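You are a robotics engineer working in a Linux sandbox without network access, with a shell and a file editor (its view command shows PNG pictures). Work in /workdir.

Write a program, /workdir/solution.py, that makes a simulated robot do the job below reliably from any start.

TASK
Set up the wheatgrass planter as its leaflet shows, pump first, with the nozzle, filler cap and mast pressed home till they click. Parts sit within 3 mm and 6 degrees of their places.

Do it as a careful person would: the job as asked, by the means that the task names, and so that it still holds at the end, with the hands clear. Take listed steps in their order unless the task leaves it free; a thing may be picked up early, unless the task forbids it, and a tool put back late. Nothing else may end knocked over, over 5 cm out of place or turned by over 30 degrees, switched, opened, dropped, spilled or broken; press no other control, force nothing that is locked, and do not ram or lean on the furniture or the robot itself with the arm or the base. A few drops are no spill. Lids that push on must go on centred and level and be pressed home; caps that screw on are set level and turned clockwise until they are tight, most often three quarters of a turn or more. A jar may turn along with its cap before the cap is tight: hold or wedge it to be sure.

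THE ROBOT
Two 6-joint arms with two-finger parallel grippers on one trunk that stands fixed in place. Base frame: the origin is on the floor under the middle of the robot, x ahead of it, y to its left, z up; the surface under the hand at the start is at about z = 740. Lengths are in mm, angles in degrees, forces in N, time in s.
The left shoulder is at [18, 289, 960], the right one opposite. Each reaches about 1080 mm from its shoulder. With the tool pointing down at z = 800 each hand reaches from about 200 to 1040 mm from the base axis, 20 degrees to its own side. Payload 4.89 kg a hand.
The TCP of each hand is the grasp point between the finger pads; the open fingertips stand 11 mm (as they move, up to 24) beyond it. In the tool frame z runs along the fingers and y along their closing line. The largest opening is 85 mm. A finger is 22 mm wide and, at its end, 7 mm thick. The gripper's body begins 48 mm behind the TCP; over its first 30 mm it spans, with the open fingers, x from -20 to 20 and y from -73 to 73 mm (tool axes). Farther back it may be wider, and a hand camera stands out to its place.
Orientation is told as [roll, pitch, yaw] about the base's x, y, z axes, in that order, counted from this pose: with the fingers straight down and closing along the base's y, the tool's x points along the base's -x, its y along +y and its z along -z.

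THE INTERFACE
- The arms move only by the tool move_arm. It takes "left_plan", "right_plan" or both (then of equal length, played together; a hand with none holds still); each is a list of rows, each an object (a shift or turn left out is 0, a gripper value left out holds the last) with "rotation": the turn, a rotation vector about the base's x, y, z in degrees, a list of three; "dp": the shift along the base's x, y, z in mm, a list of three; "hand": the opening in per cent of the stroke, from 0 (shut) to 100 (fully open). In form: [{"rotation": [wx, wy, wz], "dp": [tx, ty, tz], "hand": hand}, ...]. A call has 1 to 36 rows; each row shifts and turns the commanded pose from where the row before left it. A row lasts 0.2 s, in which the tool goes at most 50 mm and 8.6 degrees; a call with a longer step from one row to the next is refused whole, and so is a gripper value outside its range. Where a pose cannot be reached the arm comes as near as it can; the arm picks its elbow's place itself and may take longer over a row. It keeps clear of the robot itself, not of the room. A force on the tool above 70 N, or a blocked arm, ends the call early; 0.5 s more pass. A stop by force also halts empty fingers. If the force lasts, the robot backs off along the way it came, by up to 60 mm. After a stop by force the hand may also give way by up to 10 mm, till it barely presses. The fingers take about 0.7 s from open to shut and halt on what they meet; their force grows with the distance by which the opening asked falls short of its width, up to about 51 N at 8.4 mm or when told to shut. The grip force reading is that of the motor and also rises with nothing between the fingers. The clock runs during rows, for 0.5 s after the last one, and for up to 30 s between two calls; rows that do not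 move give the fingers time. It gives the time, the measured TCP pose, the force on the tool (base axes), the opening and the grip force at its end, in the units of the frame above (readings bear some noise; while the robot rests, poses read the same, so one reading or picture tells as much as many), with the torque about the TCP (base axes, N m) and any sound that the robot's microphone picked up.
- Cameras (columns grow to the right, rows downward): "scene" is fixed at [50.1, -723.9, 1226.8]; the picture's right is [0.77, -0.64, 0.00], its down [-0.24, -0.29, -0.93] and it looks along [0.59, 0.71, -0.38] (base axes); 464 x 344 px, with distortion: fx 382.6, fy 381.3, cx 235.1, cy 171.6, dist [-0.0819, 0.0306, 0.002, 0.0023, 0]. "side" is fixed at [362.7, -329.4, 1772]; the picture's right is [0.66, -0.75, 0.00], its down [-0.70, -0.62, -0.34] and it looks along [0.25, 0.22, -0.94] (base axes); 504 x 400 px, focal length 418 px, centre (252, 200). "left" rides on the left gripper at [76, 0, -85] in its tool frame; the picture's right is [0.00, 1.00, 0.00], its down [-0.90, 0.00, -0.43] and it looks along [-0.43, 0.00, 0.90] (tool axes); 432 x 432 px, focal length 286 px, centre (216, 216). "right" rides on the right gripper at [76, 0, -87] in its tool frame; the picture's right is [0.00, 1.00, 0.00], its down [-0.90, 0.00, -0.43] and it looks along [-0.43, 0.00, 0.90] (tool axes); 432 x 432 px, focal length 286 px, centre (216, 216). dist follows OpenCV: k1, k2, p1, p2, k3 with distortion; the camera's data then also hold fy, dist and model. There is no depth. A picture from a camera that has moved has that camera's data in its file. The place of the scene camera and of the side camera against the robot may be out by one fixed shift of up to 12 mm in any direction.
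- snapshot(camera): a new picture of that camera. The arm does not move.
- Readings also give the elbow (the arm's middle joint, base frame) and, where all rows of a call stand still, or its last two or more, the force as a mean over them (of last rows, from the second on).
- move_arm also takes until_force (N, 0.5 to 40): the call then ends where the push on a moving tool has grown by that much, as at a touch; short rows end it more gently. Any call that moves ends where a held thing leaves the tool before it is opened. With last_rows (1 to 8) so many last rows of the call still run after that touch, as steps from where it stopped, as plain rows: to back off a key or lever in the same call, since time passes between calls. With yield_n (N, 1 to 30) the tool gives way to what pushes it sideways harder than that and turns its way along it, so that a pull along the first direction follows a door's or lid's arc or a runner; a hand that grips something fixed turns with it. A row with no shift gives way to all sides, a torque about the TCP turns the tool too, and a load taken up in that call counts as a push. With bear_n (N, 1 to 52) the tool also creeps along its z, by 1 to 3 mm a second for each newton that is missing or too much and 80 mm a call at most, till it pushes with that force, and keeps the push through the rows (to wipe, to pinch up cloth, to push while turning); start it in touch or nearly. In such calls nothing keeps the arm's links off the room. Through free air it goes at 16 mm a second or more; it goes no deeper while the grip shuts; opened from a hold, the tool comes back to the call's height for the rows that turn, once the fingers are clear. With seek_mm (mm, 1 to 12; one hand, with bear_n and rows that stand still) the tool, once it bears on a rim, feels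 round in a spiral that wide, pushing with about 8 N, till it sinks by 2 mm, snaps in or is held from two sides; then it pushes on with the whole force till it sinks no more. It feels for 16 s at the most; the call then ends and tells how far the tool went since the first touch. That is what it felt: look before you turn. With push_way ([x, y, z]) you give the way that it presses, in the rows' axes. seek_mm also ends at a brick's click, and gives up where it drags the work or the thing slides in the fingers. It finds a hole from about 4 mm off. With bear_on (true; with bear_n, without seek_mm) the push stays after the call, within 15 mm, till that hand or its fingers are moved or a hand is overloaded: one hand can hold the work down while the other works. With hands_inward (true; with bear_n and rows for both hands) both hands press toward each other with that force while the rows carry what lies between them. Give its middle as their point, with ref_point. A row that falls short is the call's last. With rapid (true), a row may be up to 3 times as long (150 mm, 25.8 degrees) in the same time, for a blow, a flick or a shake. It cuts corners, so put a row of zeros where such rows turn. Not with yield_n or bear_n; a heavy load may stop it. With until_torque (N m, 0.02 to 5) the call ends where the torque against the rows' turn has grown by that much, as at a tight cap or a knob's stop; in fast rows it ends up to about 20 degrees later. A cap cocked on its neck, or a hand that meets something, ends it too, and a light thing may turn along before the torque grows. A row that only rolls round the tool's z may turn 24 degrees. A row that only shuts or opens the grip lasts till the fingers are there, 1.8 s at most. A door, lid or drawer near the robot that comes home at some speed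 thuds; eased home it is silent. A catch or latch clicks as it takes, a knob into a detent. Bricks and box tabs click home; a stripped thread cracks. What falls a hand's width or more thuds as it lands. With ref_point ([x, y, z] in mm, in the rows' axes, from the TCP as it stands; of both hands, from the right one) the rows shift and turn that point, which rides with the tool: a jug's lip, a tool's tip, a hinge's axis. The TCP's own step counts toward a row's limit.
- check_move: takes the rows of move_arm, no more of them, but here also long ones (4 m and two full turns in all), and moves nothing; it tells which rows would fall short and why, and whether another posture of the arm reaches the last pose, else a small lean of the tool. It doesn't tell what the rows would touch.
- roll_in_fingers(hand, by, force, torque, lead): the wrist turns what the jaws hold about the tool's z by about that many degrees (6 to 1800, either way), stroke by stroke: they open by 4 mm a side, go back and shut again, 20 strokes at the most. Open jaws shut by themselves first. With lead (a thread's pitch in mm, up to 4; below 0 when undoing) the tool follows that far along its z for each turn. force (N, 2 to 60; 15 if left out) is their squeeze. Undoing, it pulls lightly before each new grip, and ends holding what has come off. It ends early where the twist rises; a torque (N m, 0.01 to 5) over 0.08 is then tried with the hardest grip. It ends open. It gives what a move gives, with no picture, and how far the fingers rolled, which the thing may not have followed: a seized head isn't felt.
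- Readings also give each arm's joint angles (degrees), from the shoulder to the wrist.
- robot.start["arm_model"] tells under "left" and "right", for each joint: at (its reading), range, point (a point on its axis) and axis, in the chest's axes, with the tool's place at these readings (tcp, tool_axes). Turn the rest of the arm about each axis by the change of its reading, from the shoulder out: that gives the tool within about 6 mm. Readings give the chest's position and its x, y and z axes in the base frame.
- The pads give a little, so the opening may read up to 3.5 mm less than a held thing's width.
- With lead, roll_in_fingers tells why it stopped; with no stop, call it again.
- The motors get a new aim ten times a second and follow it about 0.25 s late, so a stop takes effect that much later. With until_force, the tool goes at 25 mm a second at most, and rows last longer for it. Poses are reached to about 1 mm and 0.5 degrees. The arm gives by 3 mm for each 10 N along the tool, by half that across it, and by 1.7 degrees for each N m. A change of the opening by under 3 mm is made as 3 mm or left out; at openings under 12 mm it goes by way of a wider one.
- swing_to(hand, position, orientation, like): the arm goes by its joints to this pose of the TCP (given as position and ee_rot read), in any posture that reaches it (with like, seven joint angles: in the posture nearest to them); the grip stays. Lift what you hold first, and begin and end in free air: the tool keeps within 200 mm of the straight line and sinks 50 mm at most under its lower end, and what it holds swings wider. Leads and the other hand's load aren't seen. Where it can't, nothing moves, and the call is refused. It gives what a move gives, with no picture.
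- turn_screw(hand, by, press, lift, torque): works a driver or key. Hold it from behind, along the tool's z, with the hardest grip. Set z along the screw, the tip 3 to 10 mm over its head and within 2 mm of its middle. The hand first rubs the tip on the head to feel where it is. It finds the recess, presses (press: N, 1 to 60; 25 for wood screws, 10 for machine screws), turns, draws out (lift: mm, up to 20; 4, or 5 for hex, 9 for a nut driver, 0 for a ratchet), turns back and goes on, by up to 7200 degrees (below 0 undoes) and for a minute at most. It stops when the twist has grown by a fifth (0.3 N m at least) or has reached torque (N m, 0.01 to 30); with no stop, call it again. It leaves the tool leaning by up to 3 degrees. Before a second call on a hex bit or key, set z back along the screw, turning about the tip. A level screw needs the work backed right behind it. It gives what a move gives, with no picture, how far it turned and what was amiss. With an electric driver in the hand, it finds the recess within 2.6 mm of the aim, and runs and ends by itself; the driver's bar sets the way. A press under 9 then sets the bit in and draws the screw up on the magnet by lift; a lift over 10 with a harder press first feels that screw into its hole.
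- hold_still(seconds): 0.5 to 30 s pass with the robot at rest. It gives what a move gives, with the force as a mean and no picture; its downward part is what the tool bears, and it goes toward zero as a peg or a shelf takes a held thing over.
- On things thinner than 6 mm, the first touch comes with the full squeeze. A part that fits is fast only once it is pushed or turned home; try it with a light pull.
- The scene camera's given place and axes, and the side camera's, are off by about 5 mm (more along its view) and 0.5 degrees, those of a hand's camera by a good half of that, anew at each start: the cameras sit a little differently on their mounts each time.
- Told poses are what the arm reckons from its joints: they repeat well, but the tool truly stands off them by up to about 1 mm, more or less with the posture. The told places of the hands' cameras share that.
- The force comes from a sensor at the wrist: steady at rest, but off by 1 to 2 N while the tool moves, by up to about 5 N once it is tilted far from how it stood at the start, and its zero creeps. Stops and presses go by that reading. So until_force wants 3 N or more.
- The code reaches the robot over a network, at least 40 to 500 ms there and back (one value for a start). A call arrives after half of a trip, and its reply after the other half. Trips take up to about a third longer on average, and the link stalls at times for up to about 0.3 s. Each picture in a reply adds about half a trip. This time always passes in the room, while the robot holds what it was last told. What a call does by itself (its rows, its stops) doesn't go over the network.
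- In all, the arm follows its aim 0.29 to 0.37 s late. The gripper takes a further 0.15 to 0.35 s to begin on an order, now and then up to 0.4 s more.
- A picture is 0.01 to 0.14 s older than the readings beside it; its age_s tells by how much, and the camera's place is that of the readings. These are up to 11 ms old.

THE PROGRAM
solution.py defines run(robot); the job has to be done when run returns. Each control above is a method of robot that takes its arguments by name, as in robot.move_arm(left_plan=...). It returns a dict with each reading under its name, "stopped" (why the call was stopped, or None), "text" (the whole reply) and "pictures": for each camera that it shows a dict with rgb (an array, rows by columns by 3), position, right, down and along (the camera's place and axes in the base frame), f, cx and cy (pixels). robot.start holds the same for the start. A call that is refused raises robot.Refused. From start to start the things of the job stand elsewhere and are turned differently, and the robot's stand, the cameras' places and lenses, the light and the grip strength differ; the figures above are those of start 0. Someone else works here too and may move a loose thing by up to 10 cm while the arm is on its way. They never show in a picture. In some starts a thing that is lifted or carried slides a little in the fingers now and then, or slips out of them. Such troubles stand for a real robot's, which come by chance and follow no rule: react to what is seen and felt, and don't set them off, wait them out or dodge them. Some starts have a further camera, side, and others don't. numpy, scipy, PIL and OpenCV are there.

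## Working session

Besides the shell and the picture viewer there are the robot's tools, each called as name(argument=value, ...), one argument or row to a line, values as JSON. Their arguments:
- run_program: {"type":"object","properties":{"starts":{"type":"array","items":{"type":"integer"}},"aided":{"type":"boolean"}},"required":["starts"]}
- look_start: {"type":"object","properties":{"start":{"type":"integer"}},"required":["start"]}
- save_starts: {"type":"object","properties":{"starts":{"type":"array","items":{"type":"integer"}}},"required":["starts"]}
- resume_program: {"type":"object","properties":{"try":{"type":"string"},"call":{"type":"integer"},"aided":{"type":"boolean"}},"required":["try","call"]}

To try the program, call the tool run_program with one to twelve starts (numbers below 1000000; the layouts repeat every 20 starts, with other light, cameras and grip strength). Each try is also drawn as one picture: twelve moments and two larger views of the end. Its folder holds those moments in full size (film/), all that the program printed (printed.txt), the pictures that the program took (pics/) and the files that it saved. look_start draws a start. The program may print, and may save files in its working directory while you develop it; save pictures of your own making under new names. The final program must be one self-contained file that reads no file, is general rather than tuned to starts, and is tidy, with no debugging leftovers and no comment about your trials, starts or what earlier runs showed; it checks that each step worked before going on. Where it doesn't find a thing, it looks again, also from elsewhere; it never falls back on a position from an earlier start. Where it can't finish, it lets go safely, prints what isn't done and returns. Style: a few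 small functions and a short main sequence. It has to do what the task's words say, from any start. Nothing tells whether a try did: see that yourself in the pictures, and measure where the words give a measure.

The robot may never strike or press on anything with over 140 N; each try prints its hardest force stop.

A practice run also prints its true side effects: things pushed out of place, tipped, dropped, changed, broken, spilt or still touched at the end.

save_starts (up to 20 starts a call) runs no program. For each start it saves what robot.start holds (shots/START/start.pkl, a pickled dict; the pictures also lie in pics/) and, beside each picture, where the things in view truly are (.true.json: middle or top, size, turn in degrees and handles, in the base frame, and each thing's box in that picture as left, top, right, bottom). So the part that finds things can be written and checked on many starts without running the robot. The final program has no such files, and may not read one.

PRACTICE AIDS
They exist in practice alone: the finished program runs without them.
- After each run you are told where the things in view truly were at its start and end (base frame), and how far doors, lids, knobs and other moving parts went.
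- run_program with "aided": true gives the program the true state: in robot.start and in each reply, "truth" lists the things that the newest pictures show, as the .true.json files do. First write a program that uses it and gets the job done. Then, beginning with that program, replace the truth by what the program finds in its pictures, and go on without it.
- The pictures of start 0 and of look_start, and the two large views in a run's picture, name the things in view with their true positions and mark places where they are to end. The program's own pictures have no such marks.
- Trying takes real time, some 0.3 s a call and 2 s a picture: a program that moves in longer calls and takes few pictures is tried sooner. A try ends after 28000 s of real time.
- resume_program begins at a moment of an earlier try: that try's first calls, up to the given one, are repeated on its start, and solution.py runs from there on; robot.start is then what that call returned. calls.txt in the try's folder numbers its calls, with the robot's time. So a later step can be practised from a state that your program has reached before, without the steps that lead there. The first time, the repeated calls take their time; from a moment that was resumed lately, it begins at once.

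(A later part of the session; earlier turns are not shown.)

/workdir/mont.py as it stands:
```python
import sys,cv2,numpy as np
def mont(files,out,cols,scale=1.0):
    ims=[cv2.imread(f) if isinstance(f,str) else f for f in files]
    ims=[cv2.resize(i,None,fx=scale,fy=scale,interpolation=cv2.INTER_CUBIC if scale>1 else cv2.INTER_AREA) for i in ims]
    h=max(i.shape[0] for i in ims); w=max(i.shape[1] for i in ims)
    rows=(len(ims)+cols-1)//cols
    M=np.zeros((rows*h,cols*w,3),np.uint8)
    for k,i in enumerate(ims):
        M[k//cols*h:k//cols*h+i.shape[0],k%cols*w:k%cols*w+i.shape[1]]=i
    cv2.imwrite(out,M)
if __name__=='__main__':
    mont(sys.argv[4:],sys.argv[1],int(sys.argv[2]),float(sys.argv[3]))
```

run_program(
  starts=[20,21,22,23],
  aided=true,
)

```text
start 20: the program ran to its end; ended at 63 s after 40 calls; force stops 0; side effects: none; picture: runs/008_start20/film.png
truly, at the start (base frame, mm): black water pump middle [916.0, -299.0, 759.0], turned 27.0 degrees; teal planter deck middle [785.0, 3.0, 755.0], turned -89.0 degrees; black net pot middle [468.0, 34.0, 761.0], turned 0.0 degrees; brown seed pod middle [779.0, -173.0, 764.0], turned -129.0 degrees; clear dome middle [474.0, -30.0, 757.0], turned -103.0 degrees; black net pot middle [445.0, -251.0, 761.0], turned 84.0 degrees; brown seed pod middle [453.0, -172.0, 764.0], turned 107.0 degrees; clear dome middle [611.0, 273.0, 757.0], turned -12.0 degrees; black net pot middle [537.0, -279.0, 761.0], turned -142.0 degrees; brown seed pod middle [634.0, -190.0, 764.0], turned 69.0 degrees; clear dome middle [462.0, 145.0, 757.0], turned 100.0 degrees; black net pot middle [736.0, -244.0, 761.0], turned 17.0 degrees; brown seed pod middle [740.0, -310.0, 764.0],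 turned -84.0 degrees; clear dome middle [565.0, 199.0, 757.0], turned -98.0 degrees; red level float middle [677.0, -279.0, 767.0], turned -80.0 degrees; white lamp hood middle [794.0, 298.0, 750.0], turned -180.0 degrees
truly, at the end (base frame, mm): black water pump middle [916.0, -299.0, 759.0], turned 27.0 degrees; teal planter deck middle [785.0, 3.0, 755.0], turned -89.0 degrees; black net pot middle [468.0, 34.0, 761.0], turned 0.0 degrees; brown seed pod middle [779.0, -173.0, 764.0], turned -129.0 degrees; clear dome middle [474.0, -30.0, 757.0], turned -103.0 degrees; black net pot middle [445.0, -251.0, 761.0], turned 84.0 degrees; brown seed pod middle [453.0, -172.0, 764.0], turned 107.0 degrees; clear dome middle [611.0, 273.0, 757.0], turned -12.0 degrees; black net pot middle [537.0, -279.0, 761.0], turned -142.0 degrees; brown seed pod middle [634.0, -190.0, 764.0], turned 69.0 degrees; clear dome middle [462.0, 145.0, 757.0], turned 100.0 degrees; black net pot middle [736.0, -244.0, 761.0], turned 17.0 degrees; brown seed pod middle [740.0, -310.0, 764.0], turned -84.0 degrees; clear dome middle [565.0, 199.0, 757.0], turned -98.0 degrees; red level float middle [677.0, -279.0, 767.0], turned -80.0 degrees; white lamp hood middle [794.0, 298.0, 750.0], turned -180.0 degrees
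left [ 430  430 1040] (0, 0, 0) -> [430.3, 429.8, 1040.0] [-0.4, -0.1, 0.2] None 2.7
right [ 430 -430 1040] (0, 0, 0) -> [430.4, -430.1, 1040.0] [0.1, -0.1, 0.0] None 4.0
left [ 420  280 1030] (0, 0, 0) -> [419.8, 279.6, 1029.2] [0.3, 0.1, -0.2] None 5.6
left [ 600  280 1030] (0, 0, 0) -> [600.0, 280.4, 1030.8] [0.1, 0.2, -0.3] None 7.8
left [ 800  280 1030] (0, -8, 0) -> [799.3, 280.0, 1030.6] [-0.3, -8.0, 0.2] None 10.2
left [ 600   90 1030] (0, 0, 0) -> [599.4, 89.8, 1029.8] [-0.1, -0.5, 0.3] None 12.8
left [759.    3.  944.9] (0, 0, 0) -> [759.7, 3.2, 944.6] [0.4, 0.0, -0.2] None 15.4
left [647.3   3.  929.8] (0, -28, 0) -> [647.3, 3.2, 929.3] [-0.2, -27.8, -0.2] None 17.4
left [780.5 -22.6 944.9] (0, 0, 80) -> [780.5, -22.2, 945.2] [0.2, 0.0, 80.0] None 20.9
left [780.5  28.6 944.9] (0, 0, -80) -> [780.0, 28.3, 945.3] [0.0, -0.3, -79.9] None 26.4
left [748.8 -81.4 956.8] (22, 0, 0) -> [752.9, -67.8, 955.2] [19.4, 1.6, -10.0] None 29.6
left [ 430  430 1040] (0, 0, 0) -> [429.4, 430.2, 1039.9] [-0.1, -0.1, 0.2] None 34.0
right [ 420 -180 1030] (0, 0, 0) -> [420.0, -179.8, 1030.6] [-0.1, 0.1, 0.0] None 36.4
right [ 600 -180 1030] (0, 0, 0) -> [600.2, -179.7, 1030.1] [0.1, -0.1, 0.1] None 38.5
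right [ 800 -180 1030] (0, -8, 0) -> [800.6, -180.9, 1030.0] [-0.1, -7.8, 0.0] None 40.7
right [ 600   10 1030] (0, 0, 0) -> [599.3, 10.6, 1029.5] [-0.2, -0.3, -0.1] None 43.3
right [759.    3.  944.9] (0, 0, 0) -> [758.8, 3.4, 945.4] [-0.1, -0.1, -0.1] None 45.5
right [647.3   3.  929.8] (0, -28, 0) -> [647.1, 2.5, 929.7] [0.3, -28.1, -0.1] None 47.5
right [780.5 -22.6 944.9] (0, 0, 80) -> [780.5, -23.2, 945.6] [0.4, 0.2, 80.4] None 50.9
right [780.5  28.6 944.9] (0, 0, -80) -> [780.3, 29.9, 945.1] [-0.5, 0.0, -80.3] None 56.2
right [748.8  87.4 956.8] (-22, 0, 0) -> [762.5, 57.6, 950.5] [-10.6, -4.0, -40.1] None 58.6
right [ 430 -430 1040] (0, 0, 0) -> [429.5, -429.6, 1040.7] [0.2, -0.3, 0.0] None 63.1

start 21: the program ran to its end; ended at 57 s after 40 calls; force stops 0; side effects: none; picture: runs/008_start21/film.png
truly, at the start (base frame, mm): black water pump middle [838.0, -164.0, 759.0], turned -122.0 degrees; teal planter deck middle [791.0, 48.0, 755.0], turned -96.0 degrees; black net pot middle [467.0, -3.0, 761.0], turned -3.0 degrees; brown seed pod middle [855.0, -240.0, 764.0], turned -101.0 degrees; clear dome middle [365.0, 220.0, 757.0], turned -108.0 degrees; black net pot middle [382.0, -26.0, 761.0], turned 130.0 degrees; brown seed pod middle [658.0, -186.0, 764.0], turned 69.0 degrees; clear dome middle [453.0, 86.0, 757.0], turned 86.0 degrees; black net pot middle [392.0, -263.0, 761.0], turned -45.0 degrees; brown seed pod middle [657.0, -273.0, 764.0], turned -47.0 degrees; clear dome middle [597.0, 283.0, 757.0], turned -65.0 degrees; black net pot middle [537.0, -248.0, 761.0], turned -44.0 degrees; brown seed pod middle [438.0, -169.0, 764.0], turned -90.0 degrees; clear dome middle [820.0, 237.0, 757.0], turned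 111.0 degrees; red level float middle [581.0, -173.0, 767.0], turned 53.0 degrees; white lamp hood middle [870.0, 350.0, 750.0], turned -180.0 degrees
truly, at the end (base frame, mm): black water pump middle [838.0, -164.0, 759.0], turned -122.0 degrees; teal planter deck middle [791.0, 48.0, 755.0], turned -96.0 degrees; black net pot middle [467.0, -3.0, 761.0], turned -3.0 degrees; brown seed pod middle [855.0, -240.0, 764.0], turned -101.0 degrees; clear dome middle [365.0, 220.0, 757.0], turned -108.0 degrees; black net pot middle [382.0, -26.0, 761.0], turned 130.0 degrees; brown seed pod middle [658.0, -186.0, 764.0], turned 69.0 degrees; clear dome middle [453.0, 86.0, 757.0], turned 86.0 degrees; black net pot middle [392.0, -263.0, 761.0], turned -45.0 degrees; brown seed pod middle [657.0, -273.0, 764.0], turned -47.0 degrees; clear dome middle [597.0, 283.0, 757.0], turned -65.0 degrees; black net pot middle [537.0, -248.0, 761.0], turned -44.0 degrees; brown seed pod middle [438.0, -169.0, 764.0], turned -90.0 degrees; clear dome middle [820.0, 237.0, 757.0], turned 111.0 degrees; red level float middle [581.0, -173.0, 767.0], turned 53.0 degrees; white lamp hood middle [870.0, 350.0, 750.0], turned -180.0 degrees
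left [ 430  430 1040] (0, 0, 0) -> [429.6, 429.4, 1039.4] [-0.2, -0.1, 0.0] None 2.6
right [ 430 -430 1040] (0, 0, 0) -> [429.8, -429.8, 1040.4] [0.0, -0.1, -0.1] None 4.5
left [ 420  280 1030] (0, 0, 0) -> [419.5, 280.1, 1030.2] [0.2, 0.1, 0.0] None 6.1
left [ 600  280 1030] (0, 0, 0) -> [600.4, 279.9, 1029.3] [0.0, 0.1, 0.0] None 8.1
left [ 800  280 1030] (0, -8, 0) -> [800.4, 280.0, 1030.4] [-0.2, -8.0, 0.0] None 10.0
left [ 600   90 1030] (0, 0, 0) -> [599.2, 90.5, 1029.8] [0.0, -0.4, 0.2] None 12.3
left [765.   48.  944.9] (0, 0, 0) -> [765.7, 47.7, 944.3] [0.1, 0.2, -0.4] None 14.2
left [653.3  48.  929.8] (0, -28, 0) -> [653.0, 48.9, 931.0] [0.0, -28.0, 0.0] None 15.8
left [786.5  22.4 944.9] (0, 0, 80) -> [786.1, 21.6, 944.4] [-0.1, -0.1, 80.1] None 18.9
left [786.5  73.6 944.9] (0, 0, -80) -> [786.4, 74.4, 944.6] [0.0, -0.2, -79.9] None 24.0
left [754.8 -36.4 956.8] (22, 0, 0) -> [754.9, -36.6, 956.7] [22.0, 0.3, 0.3] None 27.1
left [ 430  430 1040] (0, 0, 0) -> [428.6, 429.8, 1040.2] [-0.1, -0.2, -0.1] None 31.1
right [ 420 -180 1030] (0, 0, 0) -> [419.5, -180.2, 1030.4] [-0.2, 0.1, 0.0] None 33.3
right [ 600 -180 1030] (0, 0, 0) -> [600.6, -180.4, 1029.5] [0.2, 0.0, 0.0] None 35.1
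right [ 800 -180 1030] (0, -8, 0) -> [800.4, -179.9, 1030.3] [0.0, -8.0, 0.0] None 37.0
right [ 600   10 1030] (0, 0, 0) -> [599.9, 9.8, 1030.5] [-0.1, -0.4, -0.2] None 39.3
right [765.   48.  944.9] (0, 0, 0) -> [764.7, 48.2, 944.7] [-0.2, 0.2, 0.3] None 41.2
right [653.3  48.  929.8] (0, -28, 0) -> [653.3, 47.9, 930.4] [0.6, -28.0, -0.2] None 42.9
right [786.5  22.4 944.9] (0, 0, 80) -> [786.2, 22.2, 944.6] [-0.3, 0.0, 80.0] None 46.0
right [786.5  73.6 944.9] (0, 0, -80) -> [786.3, 72.5, 944.5] [0.0, -0.2, -80.0] None 51.1
right [754.8 132.4 956.8] (-22, 0, 0) -> [779.1, 82.4, 946.2] [-3.3, -2.1, -65.5] None 52.5
right [ 430 -430 1040] (0, 0, 0) -> [430.6, -429.4, 1040.2] [0.0, -0.2, 0.0] None 56.8

start 22: the program ran to its end; ended at 57 s after 40 calls; force stops 0; side effects: none; picture: runs/008_start22/film.png
truly, at the start (base frame, mm): black water pump middle [720.0, -200.0, 759.0], turned -148.0 degrees; teal planter deck middle [789.0, -19.0, 755.0], turned -91.0 degrees; black net pot middle [505.0, -151.0, 761.0], turned -74.0 degrees; brown seed pod middle [808.0, -200.0, 764.0], turned -28.0 degrees; clear dome middle [684.0, 309.0, 757.0], turned -46.0 degrees; black net pot middle [585.0, -207.0, 761.0], turned -92.0 degrees; brown seed pod middle [454.0, -213.0, 764.0], turned 112.0 degrees; clear dome middle [705.0, 200.0, 757.0], turned -99.0 degrees; black net pot middle [503.0, 35.0, 761.0], turned 166.0 degrees; brown seed pod middle [647.0, -215.0, 764.0], turned -130.0 degrees; clear dome middle [622.0, 216.0, 757.0], turned -67.0 degrees; black net pot middle [462.0, -42.0, 761.0], turned 88.0 degrees; brown seed pod middle [401.0, -194.0, 764.0], turned 6.0 degrees; clear dome middle [534.0, 253.0, 757.0], turned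 24.0 degrees; red level float middle [573.0, -279.0, 767.0], turned -60.0 degrees; white lamp hood middle [870.0, 314.0, 750.0], turned 164.0 degrees
truly, at the end (base frame, mm): black water pump middle [720.0, -200.0, 759.0], turned -148.0 degrees; teal planter deck middle [789.0, -19.0, 755.0], turned -91.0 degrees; black net pot middle [505.0, -151.0, 761.0], turned -74.0 degrees; brown seed pod middle [808.0, -200.0, 764.0], turned -28.0 degrees; clear dome middle [684.0, 309.0, 757.0], turned -46.0 degrees; black net pot middle [585.0, -207.0, 761.0], turned -92.0 degrees; brown seed pod middle [454.0, -213.0, 764.0], turned 112.0 degrees; clear dome middle [705.0, 200.0, 757.0], turned -99.0 degrees; black net pot middle [503.0, 35.0, 761.0], turned 166.0 degrees; brown seed pod middle [647.0, -215.0, 764.0], turned -130.0 degrees; clear dome middle [622.0, 216.0, 757.0], turned -67.0 degrees; black net pot middle [462.0, -42.0, 761.0], turned 88.0 degrees; brown seed pod middle [401.0, -194.0, 764.0], turned 6.0 degrees; clear dome middle [534.0, 253.0, 757.0], turned 24.0 degrees; red level float middle [573.0, -279.0, 767.0], turned -60.0 degrees; white lamp hood middle [870.0, 314.0, 750.0], turned 164.0 degrees
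left [ 430  430 1040] (0, 0, 0) -> [429.6, 430.1, 1039.6] [-0.2, -0.2, 0.0] None 2.1
right [ 430 -430 1040] (0, 0, 0) -> [429.6, -429.8, 1039.8] [0.1, -0.2, -0.1] None 4.1
left [ 420  280 1030] (0, 0, 0) -> [419.6, 279.6, 1029.9] [0.1, 0.0, 0.0] None 5.7
left [ 600  280 1030] (0, 0, 0) -> [600.6, 280.2, 1029.8] [0.0, 0.1, 0.0] None 7.5
left [ 800  280 1030] (0, -8, 0) -> [799.8, 279.8, 1030.2] [-0.1, -7.8, 0.0] None 9.2
left [ 600   90 1030] (0, 0, 0) -> [599.9, 90.9, 1029.9] [-0.1, -0.5, 0.1] None 11.4
left [763.  -19.  944.9] (0, 0, 0) -> [763.7, -19.2, 944.9] [0.1, 0.0, 0.1] None 13.3
left [651.3 -19.  929.8] (0, -28, 0) -> [651.1, -18.9, 929.6] [0.0, -27.8, -0.2] None 14.8
left [784.5 -44.6 944.9] (0, 0, 80) -> [783.5, -44.1, 944.8] [0.0, -0.3, 80.1] None 17.8
left [784.5   6.6 944.9] (0, 0, -80) -> [783.8, 5.6, 945.3] [0.0, 0.1, -80.1] None 22.7
left [ 752.8 -103.4  956.8] (22, 0, 0) -> [759.3, -77.2, 953.0] [17.3, 2.6, -18.1] None 25.3
left [ 430  430 1040] (0, 0, 0) -> [429.0, 429.5, 1039.4] [-0.3, -0.2, 0.1] None 29.5
right [ 420 -180 1030] (0, 0, 0) -> [419.5, -179.8, 1030.0] [-0.1, 0.0, 0.0] None 31.7
right [ 600 -180 1030] (0, 0, 0) -> [601.1, -179.8, 1030.2] [0.0, 0.1, 0.0] None 33.5
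right [ 800 -180 1030] (0, -8, 0) -> [800.4, -179.9, 1030.2] [0.1, -8.0, 0.0] None 35.2
right [ 600   10 1030] (0, 0, 0) -> [600.2, 9.1, 1030.7] [-0.1, -0.1, -0.2] None 38.2
right [763.  -19.  944.9] (0, 0, 0) -> [763.3, -19.1, 944.6] [0.3, 0.0, 0.4] None 39.9
right [651.3 -19.  929.8] (0, -28, 0) -> [651.7, -18.2, 929.3] [0.1, -28.0, -0.2] None 42.3
right [784.5 -44.6 944.9] (0, 0, 80) -> [783.3, -44.6, 945.2] [-0.3, 0.0, 80.0] None 45.3
right [784.5   6.6 944.9] (0, 0, -80) -> [786.4, 6.2, 944.4] [-0.1, -0.1, -80.1] None 50.2
right [752.8  65.4 956.8] (-22, 0, 0) -> [761.2, 45.6, 952.6] [-14.9, -3.7, -25.2] None 52.7
right [ 430 -430 1040] (0, 0, 0) -> [429.6, -430.4, 1039.5] [0.2, 0.0, -0.2] None 56.6

start 23: the program ran to its end; ended at 54 s after 40 calls; force stops 0; side effects: none; picture: runs/008_start23/film.png
truly, at the start (base frame, mm): black water pump middle [894.0, -188.0, 759.0], turned -82.0 degrees; teal planter deck middle [796.0, 75.0, 755.0], turned -95.0 degrees; black net pot middle [482.0, -113.0, 761.0], turned 103.0 degrees; brown seed pod middle [558.0, -185.0, 764.0], turned 12.0 degrees; clear dome middle [404.0, 217.0, 757.0], turned 5.0 degrees; black net pot middle [427.0, 10.0, 761.0], turned 165.0 degrees; brown seed pod middle [526.0, 39.0, 764.0], turned 146.0 degrees; clear dome middle [449.0, 414.0, 757.0], turned 162.0 degrees; black net pot middle [754.0, -122.0, 761.0], turned 116.0 degrees; brown seed pod middle [528.0, -47.0, 764.0], turned 146.0 degrees; clear dome middle [470.0, 246.0, 757.0], turned 20.0 degrees; black net pot middle [648.0, -175.0, 761.0], turned 169.0 degrees; brown seed pod middle [843.0, -138.0, 764.0], turned 147.0 degrees; clear dome middle [549.0, 343.0, 757.0], turned 28.0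 degrees; red level float middle [571.0, -130.0, 767.0], turned 143.0 degrees; white lamp hood middle [805.0, 396.0, 750.0], turned 180.0 degrees
truly, at the end (base frame, mm): black water pump middle [894.0, -188.0, 759.0], turned -82.0 degrees; teal planter deck middle [796.0, 75.0, 755.0], turned -95.0 degrees; black net pot middle [482.0, -113.0, 761.0], turned 103.0 degrees; brown seed pod middle [558.0, -185.0, 764.0], turned 12.0 degrees; clear dome middle [404.0, 217.0, 757.0], turned 5.0 degrees; black net pot middle [427.0, 10.0, 761.0], turned 165.0 degrees; brown seed pod middle [526.0, 39.0, 764.0], turned 146.0 degrees; clear dome middle [449.0, 414.0, 757.0], turned 162.0 degrees; black net pot middle [754.0, -122.0, 761.0], turned 116.0 degrees; brown seed pod middle [528.0, -47.0, 764.0], turned 146.0 degrees; clear dome middle [470.0, 246.0, 757.0], turned 20.0 degrees; black net pot middle [648.0, -175.0, 761.0], turned 169.0 degrees; brown seed pod middle [843.0, -138.0, 764.0], turned 147.0 degrees; clear dome middle [549.0, 343.0, 757.0], turned 28.0 degrees; red level float middle [571.0, -130.0, 767.0], turned 143.0 degrees; white lamp hood middle [805.0, 396.0, 750.0], turned 180.0 degrees
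left [ 430  430 1040] (0, 0, 0) -> [429.7, 429.8, 1039.8] [-0.1, -0.2, 0.0] None 2.2
right [ 430 -430 1040] (0, 0, 0) -> [429.8, -429.7, 1040.2] [0.1, -0.1, 0.0] None 3.7
left [ 420  280 1030] (0, 0, 0) -> [419.5, 280.3, 1030.5] [0.2, 0.0, 0.0] None 5.2
left [ 600  280 1030] (0, 0, 0) -> [600.2, 279.6, 1029.4] [0.0, 0.1, 0.0] None 7.1
left [ 800  280 1030] (0, -8, 0) -> [800.1, 280.5, 1030.1] [-0.2, -7.7, 0.0] None 8.9
left [ 600   90 1030] (0, 0, 0) -> [599.6, 89.7, 1030.3] [0.1, -0.5, 0.2] None 11.1
left [770.   75.  944.9] (0, 0, 0) -> [770.3, 75.5, 944.7] [-0.2, 0.5, -0.4] None 13.0
left [658.3  75.  929.8] (0, -28, 0) -> [658.7, 74.8, 930.6] [-0.3, -28.4, 0.1] None 14.6
left [791.5  49.4 944.9] (0, 0, 80) -> [791.1, 49.7, 944.7] [0.5, 0.0, 80.3] None 17.6
left [791.5 100.6 944.9] (0, 0, -80) -> [791.9, 100.0, 944.3] [-0.2, 0.1, -80.0] None 22.6
left [759.8  -9.4 956.8] (22, 0, 0) -> [759.9, -8.6, 956.3] [22.1, 0.0, -0.1] None 25.7
left [ 430  430 1040] (0, 0, 0) -> [428.8, 428.7, 1040.3] [-0.2, 0.0, -0.1] None 29.3
right [ 420 -180 1030] (0, 0, 0) -> [418.8, -179.9, 1030.0] [-0.2, 0.1, 0.0] None 31.4
right [ 600 -180 1030] (0, 0, 0) -> [601.0, -180.3, 1030.0] [0.0, 0.2, 0.0] None 33.3
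right [ 800 -180 1030] (0, -8, 0) -> [799.6, -179.8, 1029.9] [0.2, -8.0, 0.0] None 35.1
right [ 600   10 1030] (0, 0, 0) -> [599.8, 10.0, 1030.4] [-0.1, -0.6, -0.1] None 37.3
right [770.   75.  944.9] (0, 0, 0) -> [770.4, 75.1, 944.9] [0.0, 0.4, -0.1] None 39.4
right [658.3  75.  929.8] (0, -28, 0) -> [658.8, 74.9, 930.1] [0.2, -28.0, 0.3] None 41.0
right [791.5  49.4 944.9] (0, 0, 80) -> [791.9, 49.6, 944.4] [-0.3, 0.1, 80.1] None 44.0
right [791.5 100.6 944.9] (0, 0, -80) -> [790.4, 99.2, 943.1] [0.3, -0.2, -80.0] None 49.0
right [759.8 159.4 956.8] (-22, 0, 0) -> [790.6, 99.1, 944.0] [0.3, -0.2, -80.1] None 50.1
right [ 430 -430 1040] (0, 0, 0) -> [429.5, -428.9, 1038.7] [0.3, -0.4, -0.1] None 54.5
```

```bash
cd /workdir; ls runs runs/*start21; cat runs/*start21/printed.txt | cut -c1-150
```

```text
runs:
002_start0
003_start0
004_start0
005_start0
006_start0
007_start0
008_start20
008_start21
008_start22
008_start23

runs/008_start21:
calls.txt
film
film.png
meta.json
pics
printed.txt
solution.py
left [ 430  430 1040] (0, 0, 0) -> [429.6, 429.4, 1039.4] [-0.2, -0.1, 0.0] None 2.6
right [ 430 -430 1040] (0, 0, 0) -> [429.8, -429.8, 1040.4] [0.0, -0.1, -0.1] None 4.5
left [ 420  280 1030] (0, 0, 0) -> [419.5, 280.1, 1030.2] [0.2, 0.1, 0.0] None 6.1
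left [ 600  280 1030] (0, 0, 0) -> [600.4, 279.9, 1029.3] [0.0, 0.1, 0.0] None 8.1
left [ 800  280 1030] (0, -8, 0) -> [800.4, 280.0, 1030.4] [-0.2, -8.0, 0.0] None 10.0
left [ 600   90 1030] (0, 0, 0) -> [599.2, 90.5, 1029.8] [0.0, -0.4, 0.2] None 12.3
left [765.   48.  944.9] (0, 0, 0) -> [765.7, 47.7, 944.3] [0.1, 0.2, -0.4] None 14.2
left [653.3  48.  929.8] (0, -28, 0) -> [653.0, 48.9, 931.0] [0.0, -28.0, 0.0] None 15.8
left [786.5  22.4 944.9] (0, 0, 80) -> [786.1, 21.6, 944.4] [-0.1, -0.1, 80.1] None 18.9
left [786.5  73.6 944.9] (0, 0, -80) -> [786.4, 74.4, 944.6] [0.0, -0.2, -79.9] None 24.0
left [754.8 -36.4 956.8] (22, 0, 0) -> [754.9, -36.6, 956.7] [22.0, 0.3, 0.3] None 27.1
left [ 430  430 1040] (0, 0, 0) -> [428.6, 429.8, 1040.2] [-0.1, -0.2, -0.1] None 31.1
right [ 420 -180 1030] (0, 0, 0) -> [419.5, -180.2, 1030.4] [-0.2, 0.1, 0.0] None 33.3
right [ 600 -180 1030] (0, 0, 0) -> [600.6, -180.4, 1029.5] [0.2, 0.0, 0.0] None 35.1
right [ 800 -180 1030] (0, -8, 0) -> [800.4, -179.9, 1030.3] [0.0, -8.0, 0.0] None 37.0
right [ 600   10 1030] (0, 0, 0) -> [599.9, 9.8, 1030.5] [-0.1, -0.4, -0.2] None 39.3
right [765.   48.  944.9] (0, 0, 0) -> [764.7, 48.2, 944.7] [-0.2, 0.2, 0.3] None 41.2
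right [653.3  48.  929.8] (0, -28, 0) -> [653.3, 47.9, 930.4] [0.6, -28.0, -0.2] None 42.9
right [786.5  22.4 944.9] (0, 0, 80) -> [786.2, 22.2, 944.6] [-0.3, 0.0, 80.0] None 46.0
right [786.5  73.6 944.9] (0, 0, -80) -> [786.3, 72.5, 944.5] [0.0, -0.2, -80.0] None 51.1
right [754.8 132.4 956.8] (-22, 0, 0) -> [779.1, 82.4, 946.2] [-3.3, -2.1, -65.5] None 52.5
right [ 430 -430 1040] (0, 0, 0) -> [430.6, -429.4, 1040.2] [0.0, -0.2, 0.0] None 56.8
```

```bash
cd /workdir && ls && cat cam.py fitdev.py m1.py lib0.py
```

```text
cam.py
fitdev.py
hL.npy
lib0.py
m1.py
m2.py
m3.py
mont.py
pics
proto.py
runs
shots
show_truth.py
solution.py
start0
v
import json,cv2,numpy as np
def load(f):
    f=f.replace('.png','').replace('.json','')
    c=json.load(open(f+'.json'))
    for k in('position','right','down','along'): c[k]=np.array(c[k],float)
    c['rgb']=cv2.imread(f+'.png')[:,:,::-1].copy()
    return c
def ray(c,u,v):
    d=c['along']+c['right']*(u-c['cx'])/c['f']+c['down']*(v-c['cy'])/c['f']
    return d/np.linalg.norm(d)
def onz(c,u,v,z):
    d=ray(c,u,v); return c['position']+d*(z-c['position'][2])/d[2]
def proj(c,P):
    q=np.asarray(P,float)-c['position']; z=q@c['along']
    return np.stack([c['cx']+c['f']*(q@c['right'])/z,c['cy']+c['f']*(q@c['down'])/z],-1)
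def tri(obs):
    A=np.zeros((3,3));b=np.zeros(3)
    for c,u,v in obs:
        d=ray(c,u,v);M=np.eye(3)-np.outer(d,d);A+=M;b+=M@c['position']
    P=np.linalg.solve(A,b)
    return P.round(1),[np.round(proj(c,P)-(u,v),1).tolist() for c,u,v in obs]
def ortho(c,x0,x1,y0,y1,z,s):
    # top view: picture up = +x, picture left = +y
    xs=x1-np.arange(int((x1-x0)*s))/s; ys=y1-np.arange(int((y1-y0)*s))/s
    X,Y=np.meshgrid(xs,ys,indexing='ij')
    uv=proj(c,np.stack([X,Y,np.full_like(X,z)],-1)).astype(np.float32)
    return cv2.remap(c['rgb'],uv[...,0]-.5,uv[...,1]-.5,cv2.INTER_CUBIC)
import numpy as np, cv2
from scipy.optimize import least_squares
from scipy.spatial.transform import Rotation as Rot
from scipy.ndimage import map_coordinates
from cam import *
def corr(c,h):
    A=np.stack([c['right'],c['down'],c['along']],1)
    U,_,V=np.linalg.svd(A);A=U@V
    B=A@Rot.from_rotvec(np.radians(h[3:6])).as_matrix()
    d=dict(c); d['position']=c['position']+A@h[:3]; d['right'],d['down'],d['along']=B.T
    return d
def circle(x,y,z,r,n=32):
    a=np.arange(n)*2*np.pi/n
    return np.stack([x+r*np.cos(a),y+r*np.sin(a),np.full(n,z)],1),np.stack([-np.sin(a),np.cos(a),0*a],1)
def line(a,b,n):
    a=np.array(a,float);b=np.array(b,float);t=(np.arange(n)+.5)/n
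    return a+t[:,None]*(b-a),np.tile((b-a)/np.linalg.norm(b-a),(n,1))
def rect(x,y,z,a,b,n=12):
    c=[(x-a,y-b,z),(x+a,y-b,z),(x+a,y+b,z),(x-a,y+b,z)]
    L=[line(c[i],c[(i+1)%4],n) for i in range(4)]
    return np.vstack([l[0] for l in L]),np.vstack([l[1] for l in L])
def place(P,pose):
    return P@Rot.from_euler('z',pose[2],degrees=True).as_matrix().T+[pose[0],pose[1],0]
def samp(im,uv):
    return map_coordinates(im,[uv[...,1]-.5,uv[...,0]-.5],order=1,mode='nearest')
def show(c,P,out,s=3,box=None):
    im=cv2.resize(c['rgb'][:,:,::-1],None,fx=s,fy=s,interpolation=cv2.INTER_CUBIC)
    for u,v in proj(c,P)*s:
        if abs(u)<5000 and abs(v)<5000: cv2.circle(im,(int(u),int(v)),1,(0,0,255),-1)
    if box: im=im[box[1]*s:box[3]*s,box[0]*s:box[2]*s]
    if out: cv2.imwrite(out,im)
    return im
from fitdev import *
P='runs/003_start0/pics/'
cams=[load(P+n+'_left') for n in '005 007 022 024 029 031 036 041 043 048 053 009'.split()]
def deck(g):
    t,px,py,pr,sx,sy,r1,r2,L,W=g
    E=[circle(px,py*k,t+740,pr) for k in(-1.5,-.5,.5,1.5)]+[circle(sx,sy,t+740,r1),circle(sx,-sy,t+740,r2),rect(0,0,t+740,W/2,L/2,24)]
    return np.vstack([e[0] for e in E]),np.vstack([e[1] for e in E]),np.concatenate([np.full(len(e[0]),-1 if i<6 else 1) for i,e in enumerate(E)])
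x=np.array([0,0,0,0,0,0, 785,3,1, 6,15,62,17,-30,62,10,8.5,270,102.])
for c in cams:
    f=c['rgb'].astype(float); c['F']=cv2.GaussianBlur((f[...,1]+f[...,2])/2-f[...,0],(0,0),.6)
for it,w in enumerate([12,10,8,6,4,3,2,2,2]):
    obs=[]
    Q,T,sg=deck(x[9:]); 
    for k,c in enumerate(cams):
        cc=corr(c,x[:6]); uv=proj(cc,place(Q,x[6:9])); t=proj(cc,place(Q+T*.1,x[6:9]))-uv
        t/=np.linalg.norm(t,axis=1)[:,None]; n=np.stack([-t[:,1],t[:,0]],1)*sg[:,None]
        s=np.arange(-w-1,w+1.01,.25)
        pr=samp(c['F'],uv[:,None]+s[None,:,None]*n[:,None]); g=pr[:,:-4]-pr[:,4:]; s=s[2:-2]
        j=g.argmax(1); gm=g.max(1)
        ok=(gm>8)&(j>0)&(j<len(s)-1)&(uv.min(1)>5)&(uv.max(1)<427)&(uv[:,1]<(262 if 1 else 0)+ (abs(uv[:,0]-216)<85)*120)
        obs.append((ok,(uv+s[j][:,None]*n)[ok],n[ok]))
    def res(y):
        Q=place(deck(y[9:])[0],y[6:9])
        return np.concatenate([((proj(corr(c,y[:6]),Q[ok])-e)*n).sum(1) for c,(ok,e,n) in zip(cams,obs)]+[y[:3]/5,y[3:6]/.5])
    r=least_squares(res,x,loss='soft_l1',f_scale=.4); x=r.x
    print(w,len(r.fun),np.median(abs(r.fun)).round(2),x.round(2))
np.save('hL.npy',x[:6])
from mont import mont
mont([show(corr(cams[k],x[:6]),place(deck(x[9:])[0],x[6:9]),None,2) for k in (4,9)],'v/a.png',2)
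for k,c in enumerate(cams):
    ok,e,n=obs[k]; Q=place(deck(x[9:])[0],x[6:9]); rr=((proj(corr(c,x[:6]),Q[ok])-e)*n).sum(1)
    print(k,ok.sum(),np.median(abs(rr)).round(2),c['age_s'],c['position'],c['along'])
mont([show(corr(cams[k],x[:6]),place(deck(x[9:])[0],x[6:9]),None,1) for k in (0,1,2,4,6,11)],'v/a.png',3)
import numpy as np
from scipy.spatial.transform import Rotation as Rot
R0=np.diag([-1.,1,-1])
def rot(rpy):
    return Rot.from_euler('xyz', rpy, degrees=True)

class Bot:
    def __init__(s, robot):
        s.r = robot; s.last = robot.start
    def go(s, h, p, rpy=(0,0,0), hand=None, **kw):
        p0 = np.array(s.last[h+'_position']); r0 = rot(s.last[h+'_ee_rot'])
        d = np.array(p)-p0; w = (rot(rpy)*r0.inv()).as_rotvec(degrees=True)
        n = int(max(np.linalg.norm(d)/40, np.linalg.norm(w)/8))+1
        rows = [dict(dp=list(d/n), rotation=list(w/n)) for _ in range(n)]
        if hand is not None: rows[0]['hand'] = hand
        s.last = s.r.move_arm(**{h+'_plan': rows}, **kw)
        print(h, np.round(p,1), rpy, '->', s.last[h+'_position'], s.last[h+'_ee_rot'], s.last['stopped'], s.last['time'])
        return s.last
    def aim(s,h,target,dist,pitch,yaw=0,roll=0,lift=0,up=0):
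        R=rot((roll,pitch,yaw)).as_matrix()@R0
        along=R@np.array([-.43,0,.9]); down=R@np.array([-.9,0,-.43])
        cam=np.array(target)-along*dist+down*dist*up
        p=cam-R@np.array([76,0,-86])
        if lift:
            p0=np.array(s.last[h+'_position']); 
            s.go(h,[p0[0],p0[1],max(lift,p0[2])],s.last[h+'_ee_rot'])
            s.go(h,[p[0],p[1],max(lift,p[2])],(roll,pitch,yaw))
        s.go(h,p,(roll,pitch,yaw))
        return s.r.snapshot(camera=h)
```

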